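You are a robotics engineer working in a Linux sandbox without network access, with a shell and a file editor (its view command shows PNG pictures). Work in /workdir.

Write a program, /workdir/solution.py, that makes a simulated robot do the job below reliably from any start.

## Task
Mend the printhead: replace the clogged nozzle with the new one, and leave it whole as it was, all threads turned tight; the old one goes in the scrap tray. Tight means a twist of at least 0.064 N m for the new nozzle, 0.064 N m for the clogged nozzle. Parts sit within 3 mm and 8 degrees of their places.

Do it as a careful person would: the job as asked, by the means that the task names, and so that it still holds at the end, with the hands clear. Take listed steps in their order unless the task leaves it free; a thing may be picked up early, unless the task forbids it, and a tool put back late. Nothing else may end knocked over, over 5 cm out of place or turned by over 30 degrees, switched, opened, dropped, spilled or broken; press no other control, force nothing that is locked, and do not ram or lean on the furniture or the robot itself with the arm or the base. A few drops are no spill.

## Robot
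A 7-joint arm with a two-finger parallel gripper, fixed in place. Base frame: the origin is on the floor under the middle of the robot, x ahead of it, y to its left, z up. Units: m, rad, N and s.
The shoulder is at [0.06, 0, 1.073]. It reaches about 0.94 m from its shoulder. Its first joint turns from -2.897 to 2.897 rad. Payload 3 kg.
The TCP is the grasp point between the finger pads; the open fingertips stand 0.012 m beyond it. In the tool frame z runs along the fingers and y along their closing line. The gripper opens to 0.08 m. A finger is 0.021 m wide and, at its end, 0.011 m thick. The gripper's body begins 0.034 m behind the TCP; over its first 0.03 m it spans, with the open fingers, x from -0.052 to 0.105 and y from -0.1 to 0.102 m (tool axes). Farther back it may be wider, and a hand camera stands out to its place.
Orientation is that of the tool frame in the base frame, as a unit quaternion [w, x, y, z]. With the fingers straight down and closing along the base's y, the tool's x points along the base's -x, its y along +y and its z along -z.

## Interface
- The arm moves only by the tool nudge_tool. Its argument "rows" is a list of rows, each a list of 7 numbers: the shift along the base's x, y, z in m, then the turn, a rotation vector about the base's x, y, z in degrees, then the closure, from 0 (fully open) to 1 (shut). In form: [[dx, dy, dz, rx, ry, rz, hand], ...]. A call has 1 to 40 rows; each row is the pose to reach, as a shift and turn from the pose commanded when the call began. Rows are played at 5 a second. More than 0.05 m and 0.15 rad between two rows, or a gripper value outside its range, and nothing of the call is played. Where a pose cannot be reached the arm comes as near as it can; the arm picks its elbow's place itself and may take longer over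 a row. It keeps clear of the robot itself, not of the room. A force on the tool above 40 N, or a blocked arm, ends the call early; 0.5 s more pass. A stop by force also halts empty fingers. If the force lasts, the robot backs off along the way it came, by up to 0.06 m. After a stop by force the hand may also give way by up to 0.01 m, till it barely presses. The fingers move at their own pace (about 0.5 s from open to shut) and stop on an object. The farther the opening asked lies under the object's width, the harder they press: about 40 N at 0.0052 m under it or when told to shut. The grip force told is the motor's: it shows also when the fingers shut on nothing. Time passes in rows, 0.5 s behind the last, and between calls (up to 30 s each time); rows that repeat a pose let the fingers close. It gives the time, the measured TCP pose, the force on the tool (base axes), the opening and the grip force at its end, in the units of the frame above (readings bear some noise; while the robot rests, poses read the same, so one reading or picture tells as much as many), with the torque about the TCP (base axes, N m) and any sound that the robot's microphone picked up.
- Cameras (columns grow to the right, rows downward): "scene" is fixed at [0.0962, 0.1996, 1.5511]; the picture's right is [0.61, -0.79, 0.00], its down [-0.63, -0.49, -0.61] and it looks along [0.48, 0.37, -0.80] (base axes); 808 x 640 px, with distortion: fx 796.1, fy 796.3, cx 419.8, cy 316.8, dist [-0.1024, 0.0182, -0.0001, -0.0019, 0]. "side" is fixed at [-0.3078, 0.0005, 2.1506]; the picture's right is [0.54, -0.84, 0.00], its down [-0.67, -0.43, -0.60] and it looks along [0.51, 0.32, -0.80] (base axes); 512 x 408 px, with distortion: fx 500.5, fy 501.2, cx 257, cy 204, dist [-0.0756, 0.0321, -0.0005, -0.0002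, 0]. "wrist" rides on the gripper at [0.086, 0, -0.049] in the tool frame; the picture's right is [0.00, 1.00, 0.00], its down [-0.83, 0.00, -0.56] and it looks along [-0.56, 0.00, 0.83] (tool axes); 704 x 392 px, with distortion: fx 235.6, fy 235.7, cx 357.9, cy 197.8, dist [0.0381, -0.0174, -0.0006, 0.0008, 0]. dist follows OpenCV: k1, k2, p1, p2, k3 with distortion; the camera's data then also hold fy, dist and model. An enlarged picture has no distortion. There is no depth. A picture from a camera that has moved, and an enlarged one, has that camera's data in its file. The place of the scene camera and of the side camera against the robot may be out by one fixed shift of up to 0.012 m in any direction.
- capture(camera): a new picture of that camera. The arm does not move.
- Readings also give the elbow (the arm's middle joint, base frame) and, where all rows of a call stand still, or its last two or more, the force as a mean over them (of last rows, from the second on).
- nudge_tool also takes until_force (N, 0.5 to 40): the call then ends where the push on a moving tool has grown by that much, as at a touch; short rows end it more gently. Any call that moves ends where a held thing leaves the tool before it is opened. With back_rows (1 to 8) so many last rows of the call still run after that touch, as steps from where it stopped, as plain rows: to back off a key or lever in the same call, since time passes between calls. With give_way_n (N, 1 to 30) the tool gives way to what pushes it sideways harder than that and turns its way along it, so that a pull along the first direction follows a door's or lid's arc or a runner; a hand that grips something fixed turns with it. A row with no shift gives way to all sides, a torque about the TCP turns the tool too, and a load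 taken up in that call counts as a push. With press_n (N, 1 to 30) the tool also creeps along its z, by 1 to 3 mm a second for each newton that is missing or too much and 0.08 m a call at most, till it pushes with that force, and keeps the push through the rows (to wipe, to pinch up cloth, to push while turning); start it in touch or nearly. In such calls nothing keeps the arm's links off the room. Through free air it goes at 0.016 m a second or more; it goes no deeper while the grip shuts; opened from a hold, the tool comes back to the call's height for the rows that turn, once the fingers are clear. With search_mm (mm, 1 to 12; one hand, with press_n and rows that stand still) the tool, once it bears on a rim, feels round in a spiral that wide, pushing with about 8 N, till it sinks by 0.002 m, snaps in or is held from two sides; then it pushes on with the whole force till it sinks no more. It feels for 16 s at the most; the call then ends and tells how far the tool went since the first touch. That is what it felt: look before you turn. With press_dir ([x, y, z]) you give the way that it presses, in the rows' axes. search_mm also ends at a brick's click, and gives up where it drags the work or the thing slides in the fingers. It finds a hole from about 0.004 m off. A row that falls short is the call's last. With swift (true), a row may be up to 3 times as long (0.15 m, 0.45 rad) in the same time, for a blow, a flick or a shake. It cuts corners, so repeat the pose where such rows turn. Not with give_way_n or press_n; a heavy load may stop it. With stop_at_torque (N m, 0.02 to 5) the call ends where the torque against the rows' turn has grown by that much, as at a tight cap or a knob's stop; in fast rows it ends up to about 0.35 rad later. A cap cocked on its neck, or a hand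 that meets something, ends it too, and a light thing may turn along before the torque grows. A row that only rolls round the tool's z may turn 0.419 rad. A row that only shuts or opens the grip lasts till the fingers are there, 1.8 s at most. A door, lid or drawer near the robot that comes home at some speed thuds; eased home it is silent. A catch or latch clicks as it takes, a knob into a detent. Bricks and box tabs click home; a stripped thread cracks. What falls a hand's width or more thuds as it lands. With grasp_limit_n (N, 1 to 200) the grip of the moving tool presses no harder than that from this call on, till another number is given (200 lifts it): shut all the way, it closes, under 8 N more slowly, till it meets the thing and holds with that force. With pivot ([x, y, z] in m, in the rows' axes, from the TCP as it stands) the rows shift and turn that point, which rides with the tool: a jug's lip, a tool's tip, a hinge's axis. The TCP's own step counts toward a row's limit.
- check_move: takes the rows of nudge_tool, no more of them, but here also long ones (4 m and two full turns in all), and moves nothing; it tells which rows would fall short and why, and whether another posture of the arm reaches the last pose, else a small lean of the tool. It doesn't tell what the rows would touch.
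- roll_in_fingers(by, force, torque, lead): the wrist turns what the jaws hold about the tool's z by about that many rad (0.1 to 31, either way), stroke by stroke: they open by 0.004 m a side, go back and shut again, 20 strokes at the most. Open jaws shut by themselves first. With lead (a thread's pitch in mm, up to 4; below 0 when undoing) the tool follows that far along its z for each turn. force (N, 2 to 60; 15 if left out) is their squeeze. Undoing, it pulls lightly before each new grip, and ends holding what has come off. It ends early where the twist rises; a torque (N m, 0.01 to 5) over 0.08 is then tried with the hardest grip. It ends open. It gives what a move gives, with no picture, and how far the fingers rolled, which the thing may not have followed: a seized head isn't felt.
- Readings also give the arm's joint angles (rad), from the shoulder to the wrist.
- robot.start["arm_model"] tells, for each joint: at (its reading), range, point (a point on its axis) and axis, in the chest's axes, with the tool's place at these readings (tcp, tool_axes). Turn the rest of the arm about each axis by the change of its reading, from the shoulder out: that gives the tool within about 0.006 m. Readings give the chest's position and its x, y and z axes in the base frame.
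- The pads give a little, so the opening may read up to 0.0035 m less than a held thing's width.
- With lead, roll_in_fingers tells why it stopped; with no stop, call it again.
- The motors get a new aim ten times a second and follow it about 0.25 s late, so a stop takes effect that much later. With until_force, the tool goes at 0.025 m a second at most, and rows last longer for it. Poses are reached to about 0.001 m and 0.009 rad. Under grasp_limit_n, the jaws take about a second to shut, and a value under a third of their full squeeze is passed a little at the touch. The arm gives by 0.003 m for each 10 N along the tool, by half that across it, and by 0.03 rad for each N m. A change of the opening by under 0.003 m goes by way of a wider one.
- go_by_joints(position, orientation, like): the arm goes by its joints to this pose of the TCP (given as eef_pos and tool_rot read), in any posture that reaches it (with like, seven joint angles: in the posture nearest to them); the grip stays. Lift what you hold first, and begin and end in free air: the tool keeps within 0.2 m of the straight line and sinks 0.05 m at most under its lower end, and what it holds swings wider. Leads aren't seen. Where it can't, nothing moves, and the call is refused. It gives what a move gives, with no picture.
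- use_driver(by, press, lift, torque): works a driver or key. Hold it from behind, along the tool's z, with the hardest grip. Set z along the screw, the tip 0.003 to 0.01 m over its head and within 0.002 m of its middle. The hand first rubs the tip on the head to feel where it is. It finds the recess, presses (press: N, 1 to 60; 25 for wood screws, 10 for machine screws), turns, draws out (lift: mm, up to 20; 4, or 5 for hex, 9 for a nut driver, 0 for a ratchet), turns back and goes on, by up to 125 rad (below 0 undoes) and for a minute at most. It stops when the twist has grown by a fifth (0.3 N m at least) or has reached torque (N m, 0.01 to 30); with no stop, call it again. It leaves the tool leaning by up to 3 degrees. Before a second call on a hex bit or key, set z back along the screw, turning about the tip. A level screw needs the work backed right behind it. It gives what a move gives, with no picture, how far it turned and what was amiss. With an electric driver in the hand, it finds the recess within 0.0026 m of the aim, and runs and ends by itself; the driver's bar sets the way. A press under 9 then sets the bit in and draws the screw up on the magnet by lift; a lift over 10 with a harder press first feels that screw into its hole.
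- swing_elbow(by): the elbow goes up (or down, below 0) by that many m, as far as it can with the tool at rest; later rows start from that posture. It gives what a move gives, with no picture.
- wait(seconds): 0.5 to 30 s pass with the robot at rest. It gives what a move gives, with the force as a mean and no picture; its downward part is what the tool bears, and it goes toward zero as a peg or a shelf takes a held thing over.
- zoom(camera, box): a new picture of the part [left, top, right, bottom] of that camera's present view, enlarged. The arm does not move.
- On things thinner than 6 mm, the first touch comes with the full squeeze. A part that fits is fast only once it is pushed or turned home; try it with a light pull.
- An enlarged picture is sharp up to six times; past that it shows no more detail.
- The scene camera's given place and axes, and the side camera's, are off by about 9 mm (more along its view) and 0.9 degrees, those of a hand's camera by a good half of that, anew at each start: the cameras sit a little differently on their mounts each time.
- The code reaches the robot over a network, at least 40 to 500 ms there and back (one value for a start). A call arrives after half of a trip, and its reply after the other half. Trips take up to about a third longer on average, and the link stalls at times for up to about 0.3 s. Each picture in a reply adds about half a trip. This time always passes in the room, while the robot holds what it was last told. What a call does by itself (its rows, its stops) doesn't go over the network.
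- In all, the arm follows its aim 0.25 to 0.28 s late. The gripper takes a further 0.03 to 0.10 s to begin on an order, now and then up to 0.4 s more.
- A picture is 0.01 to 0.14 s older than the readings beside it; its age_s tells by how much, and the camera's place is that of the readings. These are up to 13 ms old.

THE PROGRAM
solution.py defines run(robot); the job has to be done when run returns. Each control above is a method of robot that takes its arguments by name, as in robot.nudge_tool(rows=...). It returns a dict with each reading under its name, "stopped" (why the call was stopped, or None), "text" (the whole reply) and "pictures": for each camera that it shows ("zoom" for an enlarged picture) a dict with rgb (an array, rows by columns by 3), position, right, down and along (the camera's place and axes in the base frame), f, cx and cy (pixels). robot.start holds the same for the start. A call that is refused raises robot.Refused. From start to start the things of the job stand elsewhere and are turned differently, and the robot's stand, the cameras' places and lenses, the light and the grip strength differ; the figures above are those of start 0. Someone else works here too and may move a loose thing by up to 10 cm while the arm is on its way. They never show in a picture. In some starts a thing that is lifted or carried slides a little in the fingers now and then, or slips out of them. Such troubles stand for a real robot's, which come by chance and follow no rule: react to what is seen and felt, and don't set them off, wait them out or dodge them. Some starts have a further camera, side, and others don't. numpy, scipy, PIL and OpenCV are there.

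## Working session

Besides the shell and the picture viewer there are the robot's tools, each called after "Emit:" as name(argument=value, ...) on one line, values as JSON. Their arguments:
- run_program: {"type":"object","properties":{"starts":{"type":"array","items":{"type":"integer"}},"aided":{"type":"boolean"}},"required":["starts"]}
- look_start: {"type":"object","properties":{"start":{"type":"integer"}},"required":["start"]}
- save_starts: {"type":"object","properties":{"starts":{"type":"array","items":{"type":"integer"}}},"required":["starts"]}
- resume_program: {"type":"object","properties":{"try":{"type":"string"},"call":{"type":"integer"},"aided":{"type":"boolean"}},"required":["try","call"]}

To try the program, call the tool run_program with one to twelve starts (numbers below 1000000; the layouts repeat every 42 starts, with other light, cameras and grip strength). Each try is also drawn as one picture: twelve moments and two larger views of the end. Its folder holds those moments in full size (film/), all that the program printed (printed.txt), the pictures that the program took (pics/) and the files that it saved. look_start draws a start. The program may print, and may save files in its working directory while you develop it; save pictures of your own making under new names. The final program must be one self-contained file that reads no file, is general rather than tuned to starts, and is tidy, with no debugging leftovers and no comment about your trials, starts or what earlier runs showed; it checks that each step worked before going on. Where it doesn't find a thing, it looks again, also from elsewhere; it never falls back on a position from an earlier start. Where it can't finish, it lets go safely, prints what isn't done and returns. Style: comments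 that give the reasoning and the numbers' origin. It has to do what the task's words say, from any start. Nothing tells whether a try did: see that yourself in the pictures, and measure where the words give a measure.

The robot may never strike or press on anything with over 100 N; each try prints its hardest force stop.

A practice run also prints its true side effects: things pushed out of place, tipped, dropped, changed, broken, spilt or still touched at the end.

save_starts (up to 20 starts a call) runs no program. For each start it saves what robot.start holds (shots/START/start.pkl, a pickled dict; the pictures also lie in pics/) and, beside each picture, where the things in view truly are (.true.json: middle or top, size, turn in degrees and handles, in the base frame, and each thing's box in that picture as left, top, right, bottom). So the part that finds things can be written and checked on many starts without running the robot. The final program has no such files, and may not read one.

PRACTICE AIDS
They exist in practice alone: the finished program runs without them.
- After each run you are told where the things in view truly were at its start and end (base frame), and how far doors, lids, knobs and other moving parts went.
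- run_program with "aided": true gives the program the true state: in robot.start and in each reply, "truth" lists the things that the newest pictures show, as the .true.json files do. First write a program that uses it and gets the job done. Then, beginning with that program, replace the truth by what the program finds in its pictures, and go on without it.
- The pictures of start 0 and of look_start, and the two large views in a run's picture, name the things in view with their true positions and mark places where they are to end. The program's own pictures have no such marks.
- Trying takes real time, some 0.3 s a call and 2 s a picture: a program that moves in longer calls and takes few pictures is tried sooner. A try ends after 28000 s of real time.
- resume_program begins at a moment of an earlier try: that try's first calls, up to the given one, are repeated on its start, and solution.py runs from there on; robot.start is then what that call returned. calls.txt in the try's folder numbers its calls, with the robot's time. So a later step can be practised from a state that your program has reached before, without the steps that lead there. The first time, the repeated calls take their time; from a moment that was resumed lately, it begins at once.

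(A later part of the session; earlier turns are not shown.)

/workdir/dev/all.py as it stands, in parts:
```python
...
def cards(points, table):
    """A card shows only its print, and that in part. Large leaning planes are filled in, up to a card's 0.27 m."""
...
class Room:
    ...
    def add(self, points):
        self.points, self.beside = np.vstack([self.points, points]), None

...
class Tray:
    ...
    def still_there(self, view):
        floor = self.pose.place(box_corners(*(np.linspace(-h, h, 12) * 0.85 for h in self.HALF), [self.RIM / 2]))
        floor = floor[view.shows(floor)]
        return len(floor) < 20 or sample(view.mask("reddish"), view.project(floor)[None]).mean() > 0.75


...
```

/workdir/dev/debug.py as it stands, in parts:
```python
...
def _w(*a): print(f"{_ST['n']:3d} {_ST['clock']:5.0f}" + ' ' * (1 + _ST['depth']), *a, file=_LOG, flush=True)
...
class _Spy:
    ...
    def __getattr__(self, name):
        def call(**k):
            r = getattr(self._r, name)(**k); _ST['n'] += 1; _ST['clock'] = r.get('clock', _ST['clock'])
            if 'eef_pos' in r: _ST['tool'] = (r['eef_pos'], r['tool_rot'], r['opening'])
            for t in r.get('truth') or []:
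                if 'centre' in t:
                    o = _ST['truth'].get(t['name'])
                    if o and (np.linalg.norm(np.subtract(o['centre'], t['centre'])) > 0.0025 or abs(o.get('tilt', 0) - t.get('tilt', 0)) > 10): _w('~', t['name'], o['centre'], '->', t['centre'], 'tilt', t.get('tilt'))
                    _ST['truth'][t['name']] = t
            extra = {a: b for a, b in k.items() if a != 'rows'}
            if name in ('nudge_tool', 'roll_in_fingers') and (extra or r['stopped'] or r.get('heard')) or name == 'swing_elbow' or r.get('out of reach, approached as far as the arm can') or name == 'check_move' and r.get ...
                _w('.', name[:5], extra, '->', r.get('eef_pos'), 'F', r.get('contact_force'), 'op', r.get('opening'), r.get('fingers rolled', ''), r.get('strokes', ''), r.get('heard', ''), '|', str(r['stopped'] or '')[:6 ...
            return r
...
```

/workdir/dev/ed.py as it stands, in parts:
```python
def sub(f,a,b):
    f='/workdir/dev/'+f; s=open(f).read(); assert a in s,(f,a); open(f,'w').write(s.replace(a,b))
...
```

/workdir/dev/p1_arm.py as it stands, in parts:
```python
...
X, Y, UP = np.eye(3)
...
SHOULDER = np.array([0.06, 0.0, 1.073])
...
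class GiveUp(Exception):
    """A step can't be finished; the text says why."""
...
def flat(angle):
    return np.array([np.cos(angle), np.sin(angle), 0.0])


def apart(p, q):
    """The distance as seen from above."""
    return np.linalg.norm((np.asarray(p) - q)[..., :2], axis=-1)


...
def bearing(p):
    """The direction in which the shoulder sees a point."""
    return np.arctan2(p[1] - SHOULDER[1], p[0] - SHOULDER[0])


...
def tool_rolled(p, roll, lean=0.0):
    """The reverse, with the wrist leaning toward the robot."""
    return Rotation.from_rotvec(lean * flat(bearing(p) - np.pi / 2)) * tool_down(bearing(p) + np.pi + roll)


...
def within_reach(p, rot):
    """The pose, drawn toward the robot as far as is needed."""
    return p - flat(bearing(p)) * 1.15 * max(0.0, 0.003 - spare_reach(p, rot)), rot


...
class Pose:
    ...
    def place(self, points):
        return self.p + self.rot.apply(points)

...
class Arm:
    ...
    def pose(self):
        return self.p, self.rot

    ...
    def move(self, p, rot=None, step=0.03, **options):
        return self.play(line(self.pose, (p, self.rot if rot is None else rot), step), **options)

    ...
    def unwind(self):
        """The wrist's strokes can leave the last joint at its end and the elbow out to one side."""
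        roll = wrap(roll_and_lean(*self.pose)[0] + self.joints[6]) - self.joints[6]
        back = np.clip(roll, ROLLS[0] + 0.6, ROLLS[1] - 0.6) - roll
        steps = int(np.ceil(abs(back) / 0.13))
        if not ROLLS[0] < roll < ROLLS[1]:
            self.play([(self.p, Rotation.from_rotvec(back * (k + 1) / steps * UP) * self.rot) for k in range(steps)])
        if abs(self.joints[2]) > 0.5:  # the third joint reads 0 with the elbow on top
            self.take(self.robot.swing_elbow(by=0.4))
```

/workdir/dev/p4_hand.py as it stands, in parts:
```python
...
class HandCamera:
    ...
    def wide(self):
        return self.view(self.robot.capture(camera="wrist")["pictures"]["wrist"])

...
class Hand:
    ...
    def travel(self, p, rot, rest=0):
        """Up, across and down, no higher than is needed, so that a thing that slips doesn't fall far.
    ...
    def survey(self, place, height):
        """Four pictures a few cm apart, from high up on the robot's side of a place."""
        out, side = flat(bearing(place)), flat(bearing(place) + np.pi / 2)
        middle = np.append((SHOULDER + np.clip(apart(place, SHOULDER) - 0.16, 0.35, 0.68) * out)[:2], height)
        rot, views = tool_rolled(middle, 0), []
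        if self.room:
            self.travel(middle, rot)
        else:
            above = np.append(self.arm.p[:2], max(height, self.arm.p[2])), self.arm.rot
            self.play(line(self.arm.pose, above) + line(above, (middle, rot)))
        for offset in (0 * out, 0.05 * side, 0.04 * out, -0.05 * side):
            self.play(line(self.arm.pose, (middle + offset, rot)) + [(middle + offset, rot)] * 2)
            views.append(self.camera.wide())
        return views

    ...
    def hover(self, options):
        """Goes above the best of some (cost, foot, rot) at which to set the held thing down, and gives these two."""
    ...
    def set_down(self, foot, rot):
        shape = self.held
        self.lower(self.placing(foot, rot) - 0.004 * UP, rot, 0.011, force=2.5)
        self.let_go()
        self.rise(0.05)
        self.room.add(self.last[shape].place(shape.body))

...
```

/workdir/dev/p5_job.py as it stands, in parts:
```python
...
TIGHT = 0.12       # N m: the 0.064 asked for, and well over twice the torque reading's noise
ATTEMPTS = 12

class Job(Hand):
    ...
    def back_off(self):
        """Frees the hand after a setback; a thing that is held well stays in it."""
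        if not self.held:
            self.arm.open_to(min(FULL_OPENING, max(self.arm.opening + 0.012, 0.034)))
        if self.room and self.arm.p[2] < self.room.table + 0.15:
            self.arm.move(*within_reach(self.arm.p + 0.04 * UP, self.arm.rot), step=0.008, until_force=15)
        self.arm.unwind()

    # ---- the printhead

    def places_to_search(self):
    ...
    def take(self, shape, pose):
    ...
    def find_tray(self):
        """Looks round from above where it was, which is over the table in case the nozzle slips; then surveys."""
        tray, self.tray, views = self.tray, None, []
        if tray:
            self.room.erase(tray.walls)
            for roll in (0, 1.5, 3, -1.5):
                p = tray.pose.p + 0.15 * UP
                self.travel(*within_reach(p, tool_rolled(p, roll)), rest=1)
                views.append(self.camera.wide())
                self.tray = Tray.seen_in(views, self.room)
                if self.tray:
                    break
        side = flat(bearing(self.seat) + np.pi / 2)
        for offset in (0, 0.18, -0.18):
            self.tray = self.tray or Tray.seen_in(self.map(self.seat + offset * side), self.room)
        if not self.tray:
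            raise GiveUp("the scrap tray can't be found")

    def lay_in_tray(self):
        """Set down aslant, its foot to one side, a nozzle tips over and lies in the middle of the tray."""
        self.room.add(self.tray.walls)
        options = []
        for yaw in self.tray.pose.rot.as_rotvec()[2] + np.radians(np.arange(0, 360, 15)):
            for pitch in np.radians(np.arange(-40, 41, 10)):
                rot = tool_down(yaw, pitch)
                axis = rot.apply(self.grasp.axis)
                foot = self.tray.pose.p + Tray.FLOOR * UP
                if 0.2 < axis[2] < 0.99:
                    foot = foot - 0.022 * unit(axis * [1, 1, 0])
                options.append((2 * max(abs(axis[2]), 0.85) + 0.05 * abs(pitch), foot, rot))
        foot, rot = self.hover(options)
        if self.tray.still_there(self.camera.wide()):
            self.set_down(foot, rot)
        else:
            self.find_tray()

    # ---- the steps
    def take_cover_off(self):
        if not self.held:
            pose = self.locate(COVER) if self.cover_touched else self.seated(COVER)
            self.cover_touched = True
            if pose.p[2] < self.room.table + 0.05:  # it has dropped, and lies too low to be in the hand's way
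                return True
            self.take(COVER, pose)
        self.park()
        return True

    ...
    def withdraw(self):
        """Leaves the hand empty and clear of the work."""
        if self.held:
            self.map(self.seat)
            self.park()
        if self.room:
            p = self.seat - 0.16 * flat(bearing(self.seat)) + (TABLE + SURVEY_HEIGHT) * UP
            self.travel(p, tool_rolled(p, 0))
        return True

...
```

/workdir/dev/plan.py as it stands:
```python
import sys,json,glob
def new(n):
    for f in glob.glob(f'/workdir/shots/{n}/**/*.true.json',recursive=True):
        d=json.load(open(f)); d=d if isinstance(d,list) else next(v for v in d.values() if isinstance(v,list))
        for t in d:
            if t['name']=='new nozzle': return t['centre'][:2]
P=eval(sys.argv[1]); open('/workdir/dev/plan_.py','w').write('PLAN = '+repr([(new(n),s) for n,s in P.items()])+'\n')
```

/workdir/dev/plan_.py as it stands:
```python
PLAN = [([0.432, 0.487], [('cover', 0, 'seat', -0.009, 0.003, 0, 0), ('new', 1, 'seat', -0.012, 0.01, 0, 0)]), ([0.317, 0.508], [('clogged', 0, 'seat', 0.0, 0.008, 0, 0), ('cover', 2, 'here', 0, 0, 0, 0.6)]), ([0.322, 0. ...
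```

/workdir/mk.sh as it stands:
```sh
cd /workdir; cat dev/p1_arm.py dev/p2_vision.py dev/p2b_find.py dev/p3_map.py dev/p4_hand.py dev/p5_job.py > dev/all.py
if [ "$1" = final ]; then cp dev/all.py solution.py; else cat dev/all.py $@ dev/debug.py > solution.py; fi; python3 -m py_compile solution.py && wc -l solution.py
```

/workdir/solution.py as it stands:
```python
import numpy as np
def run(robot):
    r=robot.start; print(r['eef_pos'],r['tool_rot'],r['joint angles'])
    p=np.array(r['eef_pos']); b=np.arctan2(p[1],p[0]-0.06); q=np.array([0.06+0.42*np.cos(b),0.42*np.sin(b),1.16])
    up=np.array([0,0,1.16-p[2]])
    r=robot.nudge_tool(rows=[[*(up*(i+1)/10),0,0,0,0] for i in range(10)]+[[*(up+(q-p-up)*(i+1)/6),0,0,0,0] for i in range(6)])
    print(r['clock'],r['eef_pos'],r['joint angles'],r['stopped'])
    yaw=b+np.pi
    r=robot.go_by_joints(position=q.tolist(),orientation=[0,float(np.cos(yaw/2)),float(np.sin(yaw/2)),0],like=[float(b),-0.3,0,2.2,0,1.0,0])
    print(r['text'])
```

```bash
cd /workdir && python3 - <<'E'
exec(open('dev/ed.py').read())
sub('p1_arm.py','''            self.take(self.robot.swing_elbow(by=0.4))''','''            self.take(self.robot.swing_elbow(by=0.4))

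    def straighten(self):
        """The elbow can also wander right round, till the first joint runs into its end. The way back, by the
        joints, may dip by 0.05 m, so it is taken near the robot and 0.15 m above the cards."""
        if abs(self.joints[2]) > 0.8:
            p = SHOULDER + 0.42 * flat(bearing(self.p)) + 0.09 * UP
            self.move(*within_reach(np.append(self.p[:2], p[2]), self.rot), until_force=15)
            self.move(p)
            x, y, z, w = tool_rolled(p, 0).as_quat().tolist()
            elbow_on_top = [float(bearing(p)), -0.44, 0, 2.3, 0, 1.29, 0]
            self.take(self.robot.go_by_joints(position=p.tolist(), orientation=[w, x, y, z], like=elbow_on_top))''')
sub('p1_arm.py','''self.move(*within_reach(np.append(self.p[:2], p[2]), self.rot), until_force=15)''','''self.move(*within_reach(np.append(self.p[:2], p[2]), self.rot))''')
sub('p5_job.py','''        self.arm.unwind()

    # ---- the printhead''','''        self.arm.unwind()
        self.arm.straighten()

    # ---- the printhead''')
sub('p4_hand.py','''            self.travel(middle, rot)
        else:''','''            self.travel(middle, rot)
            if self.arm.straighten():
                self.travel(middle, rot)
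        else:''')
sub('p4_hand.py','''            if self.arm.straighten():
                self.travel(middle, rot)
''','')
sub('p4_hand.py','''        if self.room:
            self.travel(middle, rot)''','''        if self.room:
            self.arm.straighten()
            self.travel(middle, rot)''')
sub('p5_job.py','ATTEMPTS = 12','ATTEMPTS = 20')
sub('p5_job.py','''            if pose.p[2] < self.room.table + 0.05:  # it has dropped, and lies too low to be in the hand's way
                return True
''','''            # A cover that has dropped may stay where it is, unless it is in the way: high up, or in the tray.
            if pose.p[2] < self.room.table + 0.05 and not (self.tray and apart(pose.p, self.tray.pose.p) < 0.06):
                return True
''')
sub('p5_job.py','''            raise GiveUp("the scrap tray can't be found")
''','''            raise GiveUp("the scrap tray can't be found")
        return bool(tray) and apart(tray.pose.p, self.tray.pose.p) < 0.008
''')
sub('p5_job.py','''        """Looks round from above where it was, which is over the table in case the nozzle slips; then surveys."""''','''        """Looks round from above where it was, which is over the table in case the nozzle slips; then surveys.
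        Tells whether it is still at its place."""''')
sub('p5_job.py','''        if self.tray.still_there(self.camera.wide()):
            self.set_down(foot, rot)
        else:
            self.find_tray()
''','''        if not self.tray.still_there(self.camera.wide()):
            if not self.find_tray():
                return
            self.room.add(self.tray.walls)
            foot, rot = self.hover(options)
        self.set_down(foot, rot)
''')
sub('debug.py',"            extra = {","            if abs((r.get('joint angles') or [0]*3)[2]) > 0.75 and name != 'check_move' and _ST.get('q') != round(r['joint angles'][2], 1): _ST['q'] = round(r['joint angles'][2], 1); _w('J', r['joint angles'])\n            extra = {")
sub('debug.py',"or name == 'swing_elbow'","or name in ('swing_elbow', 'go_by_joints')")
E
python3 dev/plan.py "{7:[('cover',0,'seat',-0.009,0.003,0,0),('new',1,'seat',-0.012,0.01,0,0)], 12:[('cover',0,'tray',0.0,0.0,-0.03,0),('new',0,'tray',0.02,0.02,0.0,0)], 9:[('cover',0,'seat',0.0,-0.02,0,0.3),('new',0,'here',0,0,0,0.3)]}"; sh mk.sh dev/plan_.py dev/harness.py; python3 dev/lint.py
```

```text
1613 solution.py
undefined set()
unused {'run'}
unused attrs set()
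self undefined set()
long [(800, 125), (814, 129), (1109, 122), (1122, 126)]
```

Emit:
run_program(starts=[7,12,9], aided=true)

```text
start 7: the program ran to its end; ended at 1323 s after 703 calls; force stops 0; side effects: none; picture: runs/029_start7/film.png
truly, at the start (base frame, m): new nozzle middle [0.432, 0.487, 0.76], turned 177.0 degrees; heater cover middle [0.53, 0.456, 0.818], turned 0.0 degrees; scrap tray top [0.514, 0.371, 0.744], turned -173.0 degrees
truly, at the end (base frame, m): new nozzle middle [0.462, 0.497, 0.748], turned 171.0 degrees; heater cover middle [0.344, 0.504, 0.76], turned 17.0 degrees; clogged nozzle middle [0.519, 0.371, 0.752], turned -56.0 degrees; scrap tray top [0.514, 0.372, 0.744], turned -173.0 degrees; nozzle block middle [0.387, 0.384, 0.753], turned 12.0 degrees; scrap tray middle [0.514, 0.372, 0.751], turned -173.0 degrees; long finger link middle [0.217, 0.424, 0.795], turned to 85.0 degrees (shut 0.0, open 95.0); ring finger tip middle [0.164, 0.448, 0.852], turned to 0.0 degrees (shut 0.0, open 95.0); long finger tip middle [0.219, 0.399, 0.777], turned to 85.0 degrees (shut 0.0, open 95.0); printed long finger middle [0.217, 0.447, 0.78], turned 0.0 degrees; ring finger link middle [0.169, 0.448, 0.814], turned to 0.0 degrees (shut 0.0, open 95.0); printed ring finger middle [0.171, 0.448, 0.78], turned 0.0 degrees; thumb tip middle [0.125, 0.448, 0.82], turned to 0.0 degrees (shut 0.0, open 95.0); printed thumb middle [0.125, 0.448, 0.78], turned 0.0 degrees; leaflet middle [0.555, 0.663, 0.873], turned -11.0 degrees; finger holder middle [0.125, 0.456, 0.758], turned 0.0 degrees
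truly, parts that move: ring finger tip turns from 0 (shut) to 95 (open) degrees: 0 at the start, 0 to 0 on the way, 0 at the end; long finger link turns from 0 (shut) to 95 (open) degrees: 85 at the start, 85 to 85 on the way, 85 at the end; long finger tip turns from 0 (shut) to 95 (open) degrees: 85 at the start, 85 to 85 on the way, 85 at the end; ring finger link turns from 0 (shut) to 95 (open) degrees: 0 at the start, 0 to 0 on the way, 0 at the end; thumb tip turns from 0 (shut) to 95 (open) degrees: 0 at the start, 0 to 0 on the way, 0 at the end; index finger tip turns from 0 (shut) to 95 (open) degrees: 0 at the start, 0 to 0 on the way, 0 at the end; index finger link turns from 0 (shut) to 95 (open) degrees: 0 at the start, 0 to 0 on the way, 0 at the end
[('cover', 0, 'seat', -0.009, 0.003, 0, 0), ('new', 1, 'seat', -0.012, 0.01, 0, 0)]
Trying again: the cover is not in the fingers.
Trying again: the new nozzle is not in the fingers.
Trying again: the hand has no room there.
Trying again: the hand has no room there.
Trying again: the hand has no room there.
Trying again: the hand has no room there.
Trying again: the hand has no room there.
Trying again: the hand has no room there.
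Trying again: the hand has no room there.
Trying again: the hand has no room there.
Trying again: the hand has no room there.
Trying again: the hand has no room there.
Trying again: the hand has no room there.
Trying again: the hand has no room there.
Trying again: the hand has no room there.
Trying again: the hand has no room there.
Trying again: the hand has no room there.
Trying again: the hand has no room there.
Trying again: the hand has no room there.
Trying again: the hand has no room there.
Stopped, because it did not work in 20 attempts. Not done: screw the new nozzle in tight; put the cover back on.

start 12: the program ran to its end; ended at 607 s after 270 calls; force stops 0; side effects: none; picture: runs/029_start12/film.png
truly, at the start (base frame, m): new nozzle middle [0.322, 0.418, 0.76], turned -76.0 degrees; heater cover middle [0.43, 0.556, 0.818], turned 0.0 degrees; clogged nozzle middle [0.43, 0.556, 0.821], turned 0.0 degrees; scrap tray top [0.348, 0.653, 0.744], turned 56.0 degrees; nozzle block middle [0.407, 0.463, 0.753], turned 19.0 degrees
truly, at the end (base frame, m): new nozzle middle [0.306, 0.633, 0.764], turned 13.0 degrees; heater cover middle [0.551, 0.469, 0.76], turned -140.0 degrees; clogged nozzle middle [0.362, 0.653, 0.752], turned 86.0 degrees; scrap tray top [0.347, 0.654, 0.744], turned 56.0 degrees; nozzle block middle [0.407, 0.463, 0.753], turned 19.0 degrees; long finger link middle [0.117, 0.524, 0.795], turned to 85.0 degrees (shut 0.0, open 95.0); long finger tip middle [0.119, 0.499, 0.777], turned to 85.0 degrees (shut 0.0, open 95.0); ring finger tip middle [0.064, 0.548, 0.852], turned to 0.0 degrees (shut 0.0, open 95.0); printed long finger middle [0.117, 0.547, 0.78], turned 0.0 degrees;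 ring finger link middle [0.069, 0.548, 0.814], turned to 0.0 degrees (shut 0.0, open 95.0); scrap tray middle [0.347, 0.654, 0.751], turned 56.0 degrees; printed ring finger middle [0.071, 0.548, 0.78], turned 0.0 degrees; thumb tip middle [0.025, 0.548, 0.82], turned to 0.0 degrees (shut 0.0, open 95.0); index finger tip middle [-0.009, 0.548, 0.85], turned to 0.0 degrees (shut 0.0, open 95.0); printed thumb middle [0.025, 0.548, 0.78], turned 0.0 degrees; index finger link middle [-0.017, 0.548, 0.814], turned to 0.0 degrees (shut 0.0, open 95.0)
truly, parts that move: long finger link turns from 0 (shut) to 95 (open) degrees: 85 at the start, 85 to 85 on the way, 85 at the end; long finger tip turns from 0 (shut) to 95 (open) degrees: 85 at the start, 85 to 85 on the way, 85 at the end; ring finger tip turns from 0 (shut) to 95 (open) degrees: 0 at the start, 0 to 0 on the way, 0 at the end; ring finger link turns from 0 (shut) to 95 (open) degrees: 0 at the start, 0 to 0 on the way, 0 at the end; thumb tip turns from 0 (shut) to 95 (open) degrees: 0 at the start, 0 to 0 on the way, 0 at the end; index finger tip turns from 0 (shut) to 95 (open) degrees: 0 at the start, 0 to 0 on the way, 0 at the end; index finger link turns from 0 (shut) to 95 (open) degrees: 0 at the start, 0 to 0 on the way, 0 at the end; little finger link turns from 0 (shut) to 95 (open) degrees: 85 at the start, 85 to 85 on the way, 85 at the end
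[('cover', 0, 'tray', 0.0, 0.0, -0.03, 0), ('new', 0, 'tray', 0.02, 0.02, 0.0, 0)]
Trying again: the cover is not in the fingers.
Trying again: the new nozzle is not in the fingers.
Stopped, because the new nozzle can't be found. Not done: screw the new nozzle in tight; put the cover back on.

start 9: the program ran to its end; ended at 181 s after 92 calls; force stops 0; side effects: wh sock on the floor; picture: runs/029_start9/film.png
truly, at the start (base frame, m): new nozzle middle [0.534, 0.415, 0.76], turned 15.0 degrees; heater cover middle [0.53, 0.506, 0.818], turned 0.0 degrees; clogged nozzle middle [0.53, 0.506, 0.821], turned 0.0 degrees; scrap tray top [0.357, 0.608, 0.744], turned -173.0 degrees; ring finger tip middle [0.164, 0.498, 0.852], turned to 0.0 degrees (shut 0.0, open 95.0); index finger tip middle [0.091, 0.498, 0.85], turned to 0.0 degrees (shut 0.0, open 95.0); thumb tip middle [0.125, 0.498, 0.82], turned to 0.0 degrees (shut 0.0, open 95.0); ring finger link middle [0.169, 0.498, 0.814], turned to 0.0 degrees (shut 0.0, open 95.0); index finger link middle [0.083, 0.498, 0.814], turned to 0.0 degrees (shut 0.0, open 95.0); long finger link middle [0.217, 0.474, 0.795], turned to 85.0 degrees (shut 0.0, open 95.0); little finger link middle [0.033, 0.48, 0.795], turned to 85.0 degrees (shut 0.0, open 95.0); printed thumb middle [0.125, 0.498, 0.78], turned 0.0 degrees; printed ring finger middle [0.171, 0.498, 0.78], turned 0.0 degrees; printed index finger middle [0.079, 0.498, 0.78], turned 0.0 degrees; little finger tip middle [0.035, 0.461, 0.782], turned to 85.0 degrees (shut 0.0, open 95.0); long finger tip middle [0.219, 0.449, 0.777], turned to 85.0 degrees (shut 0.0, open 95.0)
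truly, at the end (base frame, m): new nozzle middle [0.534, 0.415, 0.76], turned 15.0 degrees; heater cover middle [0.139, 0.222, 0.016], turned 63.0 degrees; clogged nozzle middle [0.53, 0.506, 0.821], turned 0.0 degrees; scrap tray top [0.357, 0.608, 0.744], turned -173.0 degrees; nozzle block middle [0.398, 0.466, 0.753], turned -23.0 degrees; long finger link middle [0.217, 0.474, 0.795], turned to 85.0 degrees (shut 0.0, open 95.0); ring finger tip middle [0.164, 0.498, 0.852], turned to 0.0 degrees (shut 0.0, open 95.0); long finger tip middle [0.219, 0.449, 0.777], turned to 85.0 degrees (shut 0.0, open 95.0); printed long finger middle [0.217, 0.497, 0.78], turned 0.0 degrees; ring finger link middle [0.169, 0.498, 0.814], turned to 0.0 degrees (shut 0.0, open 95.0); scrap tray middle [0.357, 0.608, 0.751], turned -173.0 degrees; printed ring finger middle [0.171, 0.498, 0.78], turned 0.0 degrees; thumb tip middle [0.125, 0.498, 0.82], turned to 0.0 degrees (shut 0.0, open 95.0); index finger tip middle [0.091, 0.498, 0.85], turned to 0.0 degrees (shut 0.0, open 95.0); printed thumb middle [0.125, 0.498, 0.78], turned 0.0 degrees; index finger link middle [0.083, 0.498, 0.814], turned to 0.0 degrees (shut 0.0, open 95.0)
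truly, parts that move: ring finger tip turns from 0 (shut) to 95 (open) degrees: 0 at the start, 0 to 0 on the way, 0 at the end; index finger tip turns from 0 (shut) to 95 (open) degrees: 0 at the start, 0 to 0 on the way, 0 at the end; thumb tip turns from 0 (shut) to 95 (open) degrees: 0 at the start, 0 to 0 on the way, 0 at the end; ring finger link turns from 0 (shut) to 95 (open) degrees: 0 at the start, 0 to 0 on the way, 0 at the end; index finger link turns from 0 (shut) to 95 (open) degrees: 0 at the start, 0 to 0 on the way, 0 at the end; long finger link turns from 0 (shut) to 95 (open) degrees: 85 at the start, 85 to 85 on the way, 85 at the end; little finger link turns from 0 (shut) to 95 (open) degrees: 85 at the start, 85 to 85 on the way, 85 at the end; little finger tip turns from 0 (shut) to 95 (open) degrees: 85 at the start, 85 to 85 on the way, 85 at the end
[('cover', 0, 'seat', 0.0, -0.02, 0, 0.3), ('new', 0, 'here', 0, 0, 0, 0.3)]
Trying again: the cover is not in the fingers.
Stopped, because the cover can't be found. Not done: take the cover off; unscrew the clogged nozzle; put the clogged nozzle in the scrap tray; screw the new nozzle in tight; put the cover back on.
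```

```bash
cd /workdir; ls; ls dev; wc -l dev/p*.py; cat mk.sh; cat lg.sh
```

```text
__pycache__
c.png
c2.png
crop.py
dev
dev_old
lg.sh
m0.png
m12.png
m18.png
m24.png
m6.png
mk.sh
pics
runs
shots
solution.py
start0
tab.py
all.py
base.py
cal.pkl
debug.py
ed.py
fv.py
harness.py
ld.py
lint.py
mont.py
mv.py
p1_arm.py
p2_vision.py
p2b_find.py
p3_map.py
p4_hand.py
p5_job.py
plan.py
plan_.py
t_cal.py
t_cal2.py
t_check.py
t_dark.py
t_end.py
t_guess.py
t_id.py
t_mount.py
t_ov.py
t_reg.py
t_reg2.py
t_room.py
t_shape.py
t_sight.py
t_st.py
  241 dev/p1_arm.py
  250 dev/p2_vision.py
   46 dev/p2b_find.py
  217 dev/p3_map.py
  381 dev/p4_hand.py
  374 dev/p5_job.py
    7 dev/plan.py
    1 dev/plan_.py
 1517 total
cd /workdir; cat dev/p1_arm.py dev/p2_vision.py dev/p2b_find.py dev/p3_map.py dev/p4_hand.py dev/p5_job.py > dev/all.py
if [ "$1" = final ]; then cp dev/all.py solution.py; else cat dev/all.py $@ dev/debug.py > solution.py; fi; python3 -m py_compile solution.py && wc -l solution.py
grep -v '> choose\|> survey\|< survey\|> lower\|> regard\|> take_hold\|> set_down\|> fetch\|< find ' /workdir/runs/$1/log.txt | awk -v a=${2:-0} -v b=${3:-9999} '$1>=a && $1<=b' | sed 's/  */ /g; s/\[ /[/g' | cut -c1-${4:-190}
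```

```bash
cd /workdir; cat dev/p1_arm.py dev/p2_vision.py
```

```text
"""Replaces a printhead's clogged nozzle: cover off, old nozzle into the tray, new nozzle in, cover on.

Everything is measured with the hand's camera, which is first calibrated on the bolted printhead. Each step
is a loop that looks, acts and looks again, so a thing that was moved or has slipped is simply sought anew.
Units are m, rad and N. The parts' sizes were measured on the parts; no place in the room is assumed.
"""
from itertools import combinations, product

import cv2
import numpy as np
from scipy import ndimage
from scipy.optimize import least_squares
from scipy.spatial import cKDTree
from scipy.spatial.transform import Rotation

X, Y, UP = np.eye(3)

# The arm, from the task's text and robot.start["arm_model"]: the wrist's centre lies 0.207 m behind the
# TCP and 0.088 m beside the tool's axis, and comes no farther from the shoulder than 0.719 m.
SHOULDER = np.array([0.06, 0.0, 1.073])
WRIST_BACK, WRIST_ASIDE, STRETCH = 0.207, 0.088, 0.719
ROLLS = (-1.8, 3.35)  # the last joint's range, less 0.3 rad at each end
FULL_OPENING = 0.08
FINGERTIP = 0.012


class Setback(Exception):
    """A move didn't end as planned; its step looks again and starts over."""


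class NoRoom(Setback):
    """The map leaves the hand no room at a place. It may be out of date there."""

    def __init__(self, place):
        super().__init__("the hand has no room there")
        self.place = place


class GiveUp(Exception):
    """A step can't be finished; the text says why."""


# ---------------------------------------------------------------------------------------------- geometry

def unit(v):
    return np.asarray(v, float) / np.linalg.norm(v)


def flat(angle):
    return np.array([np.cos(angle), np.sin(angle), 0.0])


def apart(p, q):
    """The distance as seen from above."""
    return np.linalg.norm((np.asarray(p) - q)[..., :2], axis=-1)


def angle_between(a, b):
    return np.arctan2(np.linalg.norm(np.cross(a, b)), a @ b)


def bearing(p):
    """The direction in which the shoulder sees a point."""
    return np.arctan2(p[1] - SHOULDER[1], p[0] - SHOULDER[0])


def wrap(angle):
    return (angle + np.pi) % (2 * np.pi) - np.pi


def across(axis):
    """Two unit vectors at right angles to the axis and to each other."""
    u = unit(np.cross(axis, X if abs(axis[0]) < 0.8 else Y))
    return u, np.cross(axis, u)


def turn_between(a, b):
    """The smallest rotation that takes the direction a to the direction b."""
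    axis = np.cross(a, b)
    return Rotation.from_rotvec(angle_between(a, b) * (unit(axis) if np.linalg.norm(axis) > 1e-9 else across(a)[0]))


def tool_down(yaw, pitch=0.0):
    """Fingers down with the camera on the side `yaw`, then tipped about the closing line (above 0: camera up)."""
    x = flat(yaw)
    return Rotation.from_matrix(np.column_stack([x, np.cross(-UP, x), -UP])) * Rotation.from_rotvec(pitch * Y)


def roll_and_lean(p, rot):
    """Splits a tool pose into its roll and its lean. The roll is 0 with the camera on the robot's side. It is
    about minus the last joint's angle, so it is wrapped about the middle of that joint's range."""
    lean = turn_between(-UP, rot.apply(UP))
    x = (lean.inv() * rot).apply(X)
    middle = np.mean(ROLLS)
    return wrap(np.arctan2(x[1], x[0]) - bearing(p) - np.pi - middle) + middle, lean.as_rotvec()


def tool_rolled(p, roll, lean=0.0):
    """The reverse, with the wrist leaning toward the robot."""
    return Rotation.from_rotvec(lean * flat(bearing(p) - np.pi / 2)) * tool_down(bearing(p) + np.pi + roll)


def spare_reach(p, rot):
    """How far the arm is from full stretch in this pose."""
    z = rot.apply(UP)
    d = p - WRIST_BACK * z - SHOULDER
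    along = d @ z
    return STRETCH - np.hypot(along, np.linalg.norm(d - along * z) - WRIST_ASIDE)


def within_reach(p, rot):
    """The pose, drawn toward the robot as far as is needed."""
    return p - flat(bearing(p)) * 1.15 * max(0.0, 0.003 - spare_reach(p, rot)), rot


def line(start, end, step=0.03):
    """Poses along a straight line; the roll goes the way that keeps the last joint inside its range."""
    (roll0, lean0), (roll1, lean1) = roll_and_lean(*start), roll_and_lean(*end)
    yaw = bearing(start[0]) + np.pi + roll0
    swing = wrap(bearing(end[0]) - bearing(start[0])) + roll1 - roll0
    turn = abs(swing) + np.linalg.norm(lean1 - lean0)
    count = int(np.ceil(max(np.linalg.norm(end[0] - start[0]) / step, turn / 0.13, 1)))  # a row may turn 0.15 rad
    return [(start[0] + t * (end[0] - start[0]),
             Rotation.from_rotvec(lean0 + t * (lean1 - lean0)) * tool_down(yaw + t * swing))
            for t in np.arange(1, count + 1) / count]


class Pose:
    """Where a round thing is. Its axis points to its closed end or tip."""

    def __init__(self, p, rot=None):
        self.p, self.rot = np.array(p, float), Rotation.identity() if rot is None else rot
        self.axis = self.rot.apply(UP)

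    def place(self, points):
        return self.p + self.rot.apply(points)

    def seen_from(self, p, rot):
        return Pose(rot.inv().apply(self.p - p), rot.inv() * self.rot)

    def carried_by(self, p, rot):
        return Pose(p + rot.apply(self.p), rot * self.rot)


# --------------------------------------------------------------------------------------------------- arm

class Arm:
    """Moves to poses in the base frame. Rows are counted from the measured pose, so each move also makes up
    for what the one before fell short by."""

    def __init__(self, robot):
        self.robot = robot
        self.closure = 0.0
        self.take(robot.start)

    def take(self, reply):
        self.p = np.array(reply["eef_pos"], float)
        w, x, y, z = reply["tool_rot"]
        self.rot = Rotation.from_quat([x, y, z, w])
        self.opening, self.joints = reply["opening"], reply["joint angles"]
        self.stopped = reply.get("stopped") or reply.get("out of reach, approached as far as the arm can")
        return reply

    @property
    def pose(self):
        return self.p, self.rot

    def rows(self, poses, origin):
        rows, before = [], np.zeros(3)
        for p, rot in poses:
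            turn = (rot * origin[1].inv()).as_rotvec(degrees=True)
            if turn @ before < -90 ** 2:  # past a half turn, a rotation vector flips
                turn -= 360 * unit(turn)
            rows.append([*map(float, p - origin[0]), *map(float, turn), self.closure])
            before = turn
        return rows

    def can_reach(self, p, rot):
        """Asks about the last part of the way too: a steep lean can run a wrist joint into its end."""
        above = within_reach(p + 0.05 * UP, rot)
        poses = line(self.pose, above)[::-3][::-1] + [(p, rot)]
        return not self.robot.check_move(rows=self.rows(poses, self.pose)).get("would fall short")

    def play(self, poses, **options):
        """Plays poses as rows; tells whether all of them were played."""
        origin = self.pose
        while poses:
            part, poses = poses[:40], poses[40:]
            self.take(self.robot.nudge_tool(rows=self.rows(part, origin), **options))
            if self.stopped:
                return False
            origin = part[-1]
        return True

    def move(self, p, rot=None, step=0.03, **options):
        return self.play(line(self.pose, (p, self.rot if rot is None else rot), step), **options)

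    def stay(self, rows, **options):
        return self.play([self.pose] * rows, **options)

    def settle(self, p, rot):
        """Long moves end 1 or 2 mm off, short ones within 0.4 mm."""
        for _ in range(3):
            if np.linalg.norm(self.p - p) < 0.0004 and (self.rot * rot.inv()).magnitude() < 0.007:
                break
            if not self.move(p, rot):
                break

    def open_to(self, width):
        self.closure = float(np.clip(1 - width / FULL_OPENING, 0, 1))
        self.stay(2)

    def grip(self, force):
        self.closure = 1.0
        self.stay(3, grasp_limit_n=force)

    def roll(self, **how):
        reply = self.take(self.robot.roll_in_fingers(**how))
        self.closure = float(np.clip(1 - self.opening / FULL_OPENING, 0, 1))
        return reply

    def unwind(self):
        """The wrist's strokes can leave the last joint at its end and the elbow out to one side."""
        roll = wrap(roll_and_lean(*self.pose)[0] + self.joints[6]) - self.joints[6]
        back = np.clip(roll, ROLLS[0] + 0.6, ROLLS[1] - 0.6) - roll
        steps = int(np.ceil(abs(back) / 0.13))
        if not ROLLS[0] < roll < ROLLS[1]:
            self.play([(self.p, Rotation.from_rotvec(back * (k + 1) / steps * UP) * self.rot) for k in range(steps)])
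        if abs(self.joints[2]) > 0.5:  # the third joint reads 0 with the elbow on top
            self.take(self.robot.swing_elbow(by=0.4))

    def straighten(self):
        """The elbow can also wander right round, till the first joint runs into its end. The way back, by the
        joints, may dip by 0.05 m, so it is taken near the robot and 0.15 m above the cards."""
        if abs(self.joints[2]) > 0.8:
            p = SHOULDER + 0.42 * flat(bearing(self.p)) + 0.09 * UP
            self.move(*within_reach(np.append(self.p[:2], p[2]), self.rot))
            self.move(p)
            x, y, z, w = tool_rolled(p, 0).as_quat().tolist()
            elbow_on_top = [float(bearing(p)), -0.44, 0, 2.3, 0, 1.29, 0]
            self.take(self.robot.go_by_joints(position=p.tolist(), orientation=[w, x, y, z], like=elbow_on_top))


# ---------------------------------------------------------------------------------------------- pictures

class Lens:
    """What is learnt about one camera during the run: its colour cast and how it sits on its mount."""

    def __init__(self):
        self.gain = self.grey = None
        self.shift = np.zeros(6)  # in the camera's own axes: 3 in m, then a rotation vector

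    def balance(self, rgb):
        """Table and walls are grey and fill most of a wide picture, so its median colour is the cast."""
        pixels = rgb[::4, ::4].reshape(-1, 3).astype(float)
        grey = np.median(pixels[pixels.min(axis=1) >= min(45, np.median(pixels.min(axis=1)))], axis=0) + 1
        self.grey = grey.mean()
        self.gain = (self.grey / grey).astype(np.float32)


class View:
    """One picture, freed of distortion and colour cast."""

    def __init__(self, picture, lens, fingers=None):
        self.lens, self.fingers = lens, fingers
        self.f, self.centre = float(picture["f"]), np.array([picture["cx"], picture["cy"]], float)
        self.given_p = np.array(picture["position"], float)
        self.given_rot = Rotation.from_matrix(np.column_stack([picture[k] for k in ("right", "down", "along")]))
        rgb = np.ascontiguousarray(picture["rgb"], np.uint8)
        if lens.gain is None:
            lens.balance(rgb)
        if picture.get("dist") is not None:
            lens_matrix = np.array([[self.f, 0, self.centre[0]], [0, picture["fy"], self.centre[1]], [0, 0, 1]])
            ideal = lens_matrix.copy()
            ideal[1, 1] = self.f
            rgb = cv2.undistort(rgb, lens_matrix, np.array(picture["dist"], float), None, ideal)
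        self.rgb = cv2.GaussianBlur(rgb.astype(np.float32), (0, 0), 0.6) * lens.gain
        self.size = np.array(rgb.shape[1::-1])
        self.masks = {}

    def pose(self):
        shift = self.lens.shift
        return (self.given_p + self.given_rot.apply(shift[:3]),
                (self.given_rot * Rotation.from_rotvec(shift[3:])).as_matrix())

    def project(self, points):
        p, axes = self.pose()
        local = (np.asarray(points) - p) @ axes
        return self.centre + self.f * local[..., :2] / np.maximum(local[..., 2:], 1e-3)

    def depth(self, point):
        p, axes = self.pose()
        return (point - p) @ axes[:, 2]

    def rays(self, pixels):
        xy = (np.asarray(pixels, float) - self.centre) / self.f
        return np.concatenate([xy, np.ones_like(xy[..., :1])], axis=-1) @ self.pose()[1].T

    def at_height(self, pixels, z):
        p, rays = self.pose()[0], self.rays(pixels)
        return p + rays * ((z - p[2]) / np.minimum(rays[..., 2:], -1e-3))

    def within(self, pixels, margin=0):
        return np.all((pixels >= margin) & (pixels <= self.size - 1 - margin), axis=-1)

    def mask(self, colour):
        if colour not in self.masks:
            r, g, b = np.moveaxis(self.rgb, 2, 0)
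            self.masks[colour] = COLOURS[colour](r, g, b, self.lens.grey).astype(np.uint8)
        return self.masks[colour]

    def hand_mask(self):
        """Where the fingers stand in the picture, with a margin for the camera's error."""
        if "hand" not in self.masks:
            mask = np.zeros(self.size[::-1], np.uint8)
            if self.fingers is not None:
                for part in self.fingers:
                    cv2.fillConvexPoly(mask, cv2.convexHull(np.int32(self.project(part).clip(-9000, 9000))), 1)
            self.masks["hand"] = mask
        return self.masks["hand"]

    def shows(self, points):
        """Which points lie in the picture and not behind the fingers."""
        pixels = self.project(points)
        columns, rows = np.moveaxis(np.clip(pixels, 0, self.size - 1).astype(int), -1, 0)
        return self.within(pixels, 4) & (self.hand_mask()[rows, columns] == 0)

    def blobs(self, colour, least=6):
        """The middle, the area and the pixels of each patch of a colour."""
        mask = cv2.morphologyEx(self.mask(colour), cv2.MORPH_CLOSE, np.ones((3, 3), np.uint8))
        count, labels, stats, middles = cv2.connectedComponentsWithStats(mask)
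        return [(middles[i], stats[i, 4], np.argwhere(labels == i)[:, ::-1])
                for i in range(1, count) if stats[i, 4] >= least]


# Ratios of the channels hold in light and shade alike; the small offsets keep grain in the dark out.
COLOURS = {
    "blue": lambda r, g, b, grey: (b > 1.7 * r + 6) & (b > 1.25 * g + 4),
    "brass": lambda r, g, b, grey: (r > 1.4 * b + 8) & (g > 1.25 * b + 4) & (g > 0.52 * r) & (g < 1.05 * r),
    "brown": lambda r, g, b, grey: (r < 0.42 * grey) & (r > 1.25 * b - 2) & (r < 2.2 * g + 12),
    "red": lambda r, g, b, grey: (r > 2.1 * g + 12) & (r > 2.1 * b + 12),
    "reddish": lambda r, g, b, grey: (r > 1.25 * g + 5) & (r > 1.25 * b + 5),  # red under a sheen
}


def sample(image, pixels):
    pixels = np.asarray(pixels, np.float32)
    return cv2.remap(image, pixels[..., 0], pixels[..., 1], cv2.INTER_LINEAR, borderMode=cv2.BORDER_REPLICATE)


# ------------------------------------------------------------------------------------------ round things

def rings(part, count=60):
    angles = np.linspace(0, 2 * np.pi, count, endpoint=False)
    return np.array([[r * np.cos(a), r * np.sin(a), h] for h, r in part for a in angles])


class Shape:
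    """A thing turned about an axis. Its convex parts are lists of (height along the axis, radius); `plain` parts
    lack its colour. It is gripped with `force` N, with the TCP `hold` m up its axis."""

    def __init__(self, name, colour, parts, plain, hold, force):
        self.name, self.colour, self.hold, self.force = name, colour, hold, force
        self.points = [rings(part) for part in parts]
        self.body = np.vstack([rings(np.linspace(part[0], part[-1], 6), 16) for part in parts + plain])
        self.radius = max(r for part in parts for _, r in part)
        self.top = self.body[:, 2].max()
        self.extent = np.linalg.norm(np.vstack(self.points), axis=1).max()
        # The height of the coloured patch's middle, seen from the side.
        areas = [(part[-1][0] - part[0][0]) * (part[0][1] + part[-1][1]) for part in parts]
        self.middle = np.average([(part[0][0] + part[-1][0]) / 2 for part in parts], weights=areas)


# A nozzle's heights count from the middle of its ribbed head, the cover's from its own middle.
HEAD = [(-0.006, 0.0077), (0.006, 0.0077)]
TIP = [(0.006, 0.0041), (0.009, 0.0037), (0.0148, 0.0005)]
STEM = [(-0.026, 0.0025), (-0.006, 0.0025)]
# Held 5 mm above the head's middle, a nozzle set on its thread leaves 2 mm between fingertips and heater.
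NEW = Shape("new nozzle", "brass", [HEAD, TIP], [STEM], hold=0.005, force=25)
OLD = Shape("clogged nozzle", "brown", [HEAD, TIP, STEM], [], hold=0.005, force=25)
# The cover comes off at about 4 N, so 20 N hold it without crushing it; held at its middle, it has room to slide.
COVER = Shape("cover", "blue", [[(-0.0196, 0.0170), (0.0193, 0.0163)]], [], hold=0.0, force=20)


def hulls(shape, pose, view):
    result = []
    for points in shape.points:
        world = pose.place(points)
        pixels = view.project(world).astype(np.float32)
        order = cv2.convexHull(pixels, returnPoints=False).ravel()
        result.append((points[order], pixels[order]))
    return result


def overlap(shape, pose, view, around=0.0):
    """How well the thing's silhouette and its colour around it agree (1 is best), where the fingers hide neither."""
    drawn, near = np.zeros((2, *view.size[::-1]), np.uint8)
    for _, pixels in hulls(shape, pose, view):
        cv2.fillConvexPoly(drawn, np.int32(pixels.clip(-9000, 9000) * 8), 1, shift=3)
    radius = (1.15 * shape.extent + around) * view.f / max(view.depth(pose.p), 0.02)
    cv2.circle(near, [int(n) for n in view.project(pose.p).clip(-9000, 9000)], int(radius), 1, -1)
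    shown, patch = 1 - view.hand_mask(), view.mask(shape.colour) & near
    return np.count_nonzero(drawn & patch & shown) / max(1, np.count_nonzero((drawn | patch) & shown))


def outline(shape, pose, view, count=90):
    """Points of the thing (in its own axes) that lie on its silhouette, and the outward normals in the picture."""
    parts, found = hulls(shape, pose, view), []
    for i, (points, pixels) in enumerate(parts):
        edges = np.roll(pixels, -1, axis=0) - pixels
        lengths = np.linalg.norm(edges, axis=1) + 1e-9
        ends = np.cumsum(lengths)
        way = (np.arange(count) + 0.5) / count * ends[-1]
        k = np.searchsorted(ends, way)
        t = (1 - (ends[k] - way) / lengths[k])[:, None]
        spots = pixels[k] + t * edges[k]
        normals = edges[k, ::-1] * [1, -1] / lengths[k, None]
        normals *= np.sign(((spots - pixels.mean(axis=0)) * normals).sum(axis=1, keepdims=True))
        keep = [all(cv2.pointPolygonTest(other, tuple(map(float, s)), True) < -1
                    for j, (_, other) in enumerate(parts) if j != i) for s in spots]
        found.append(np.hstack([points[k] + t * (np.roll(points, -1, axis=0)[k] - points[k]), normals])[keep])
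    found = np.vstack(found)
    return found[:, :3], found[:, 3:]


def edge_matches(shape, pose, view, reach):
    """Looks across the outline, `reach` m each way, for the place where the thing's colour ends."""
    points, normals = outline(shape, pose, view)
    pixels = view.project(pose.place(points))
    scale = view.f / view.depth(pose.p)
    half = int(np.clip(reach * scale, 4, 150)) + 3
    steps = np.arange(-half, half + 1)
    lines = pixels[:, None] + steps[None, :, None] * normals[:, None]
    inside = sample(view.mask(shape.colour).astype(np.float32), lines)
    ends = (inside[:, 1:-4] > 0.5) & (inside[:, 2:-3] > 0.5) & (inside[:, 3:-2] <= 0.5) & (inside[:, 5:] <= 0.5)
    k = np.where(ends, np.abs(steps[2:-3]), 999).argmin(axis=1)
    good = ends[np.arange(len(k)), k]
    # The mask's border depends on the threshold; the steepest change of colour beside it doesn't.
    fine = steps[2:-3][k][:, None] + np.arange(-3, 4.01, 0.5)
    colours = sample(view.rgb, pixels[:, None] + fine[..., None] * normals[:, None])
    slope = np.linalg.norm(colours[:, 2:] - colours[:, :-2], axis=2)
    weight = np.maximum(slope - 0.5 * slope.max(axis=1, keepdims=True), 0) + 1e-9
    targets = pixels + normals * ((weight * fine[:, 1:-1]).sum(axis=1) / weight.sum(axis=1))[:, None]
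    good &= view.within(targets, 3) & (sample(view.hand_mask(), targets[None])[0] == 0)
    return points[good], normals[good], targets[good], scale, len(points)


def fit(shape, pose, views, basis, reach=0.006, lens=None):
    """Fits a pose to the silhouettes in several views. `basis` lists the free motions as (shift, turn, spread):
    the spread is how far off the first guess may be. With a lens, its place on the hand is fitted too.
    Gives the pose and the share of the outline that was found within 0.4 mm or a pixel."""
    shifts, turns, spread = (np.array([b[i] for b in basis], float) for i in range(3))
    if lens is not None:
        spread = np.concatenate([spread, [0.005] * 3, [0.008] * 3])  # the errors that the task's text names
    first_shift = lens.shift.copy() if lens is not None else None
    x, n, share = np.zeros(len(spread)), len(basis), 0.0

    def posed(x):
        x = x * spread
        if lens is not None:
            lens.shift = first_shift + x[n:]
        return Pose(pose.p + x[:n] @ shifts, Rotation.from_rotvec(x[:n] @ turns) * pose.rot)

    for narrowing in (1, 0.7, 0.4, 0.2, 0.1, 0.1):
        matches = [edge_matches(shape, posed(x), v, reach * narrowing) for v in views]
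        if sum(len(m[0]) for m in matches) < 15:
            return posed(x), 0.0

        def misses(x):
            now = posed(x)
            return np.concatenate([((v.project(now.place(points)) - targets) * normals).sum(axis=1) / scale
                                   for v, (points, normals, targets, scale, _) in zip(views, matches) if len(points)])

        noise = max(0.3 * reach * narrowing, 0.00025)

        def cost(x):
            r = misses(x) / noise
            return np.concatenate([np.sign(r) * np.sqrt(np.log1p(r * r)), x])

        x = least_squares(cost, x, diff_step=None, max_nfev=12).x
        limit = np.concatenate([np.full(len(m[0]), max(0.0004, 1 / m[3])) for m in matches])
        share = (np.abs(misses(x)) < limit).sum() / sum(m[4] for m in matches)
    return posed(x), share


def shifts_along(axes, spread):
    return [(a, np.zeros(3), spread) for a in axes]


def turns_about(axes, spread):
    return [(np.zeros(3), a, spread) for a in axes]
```

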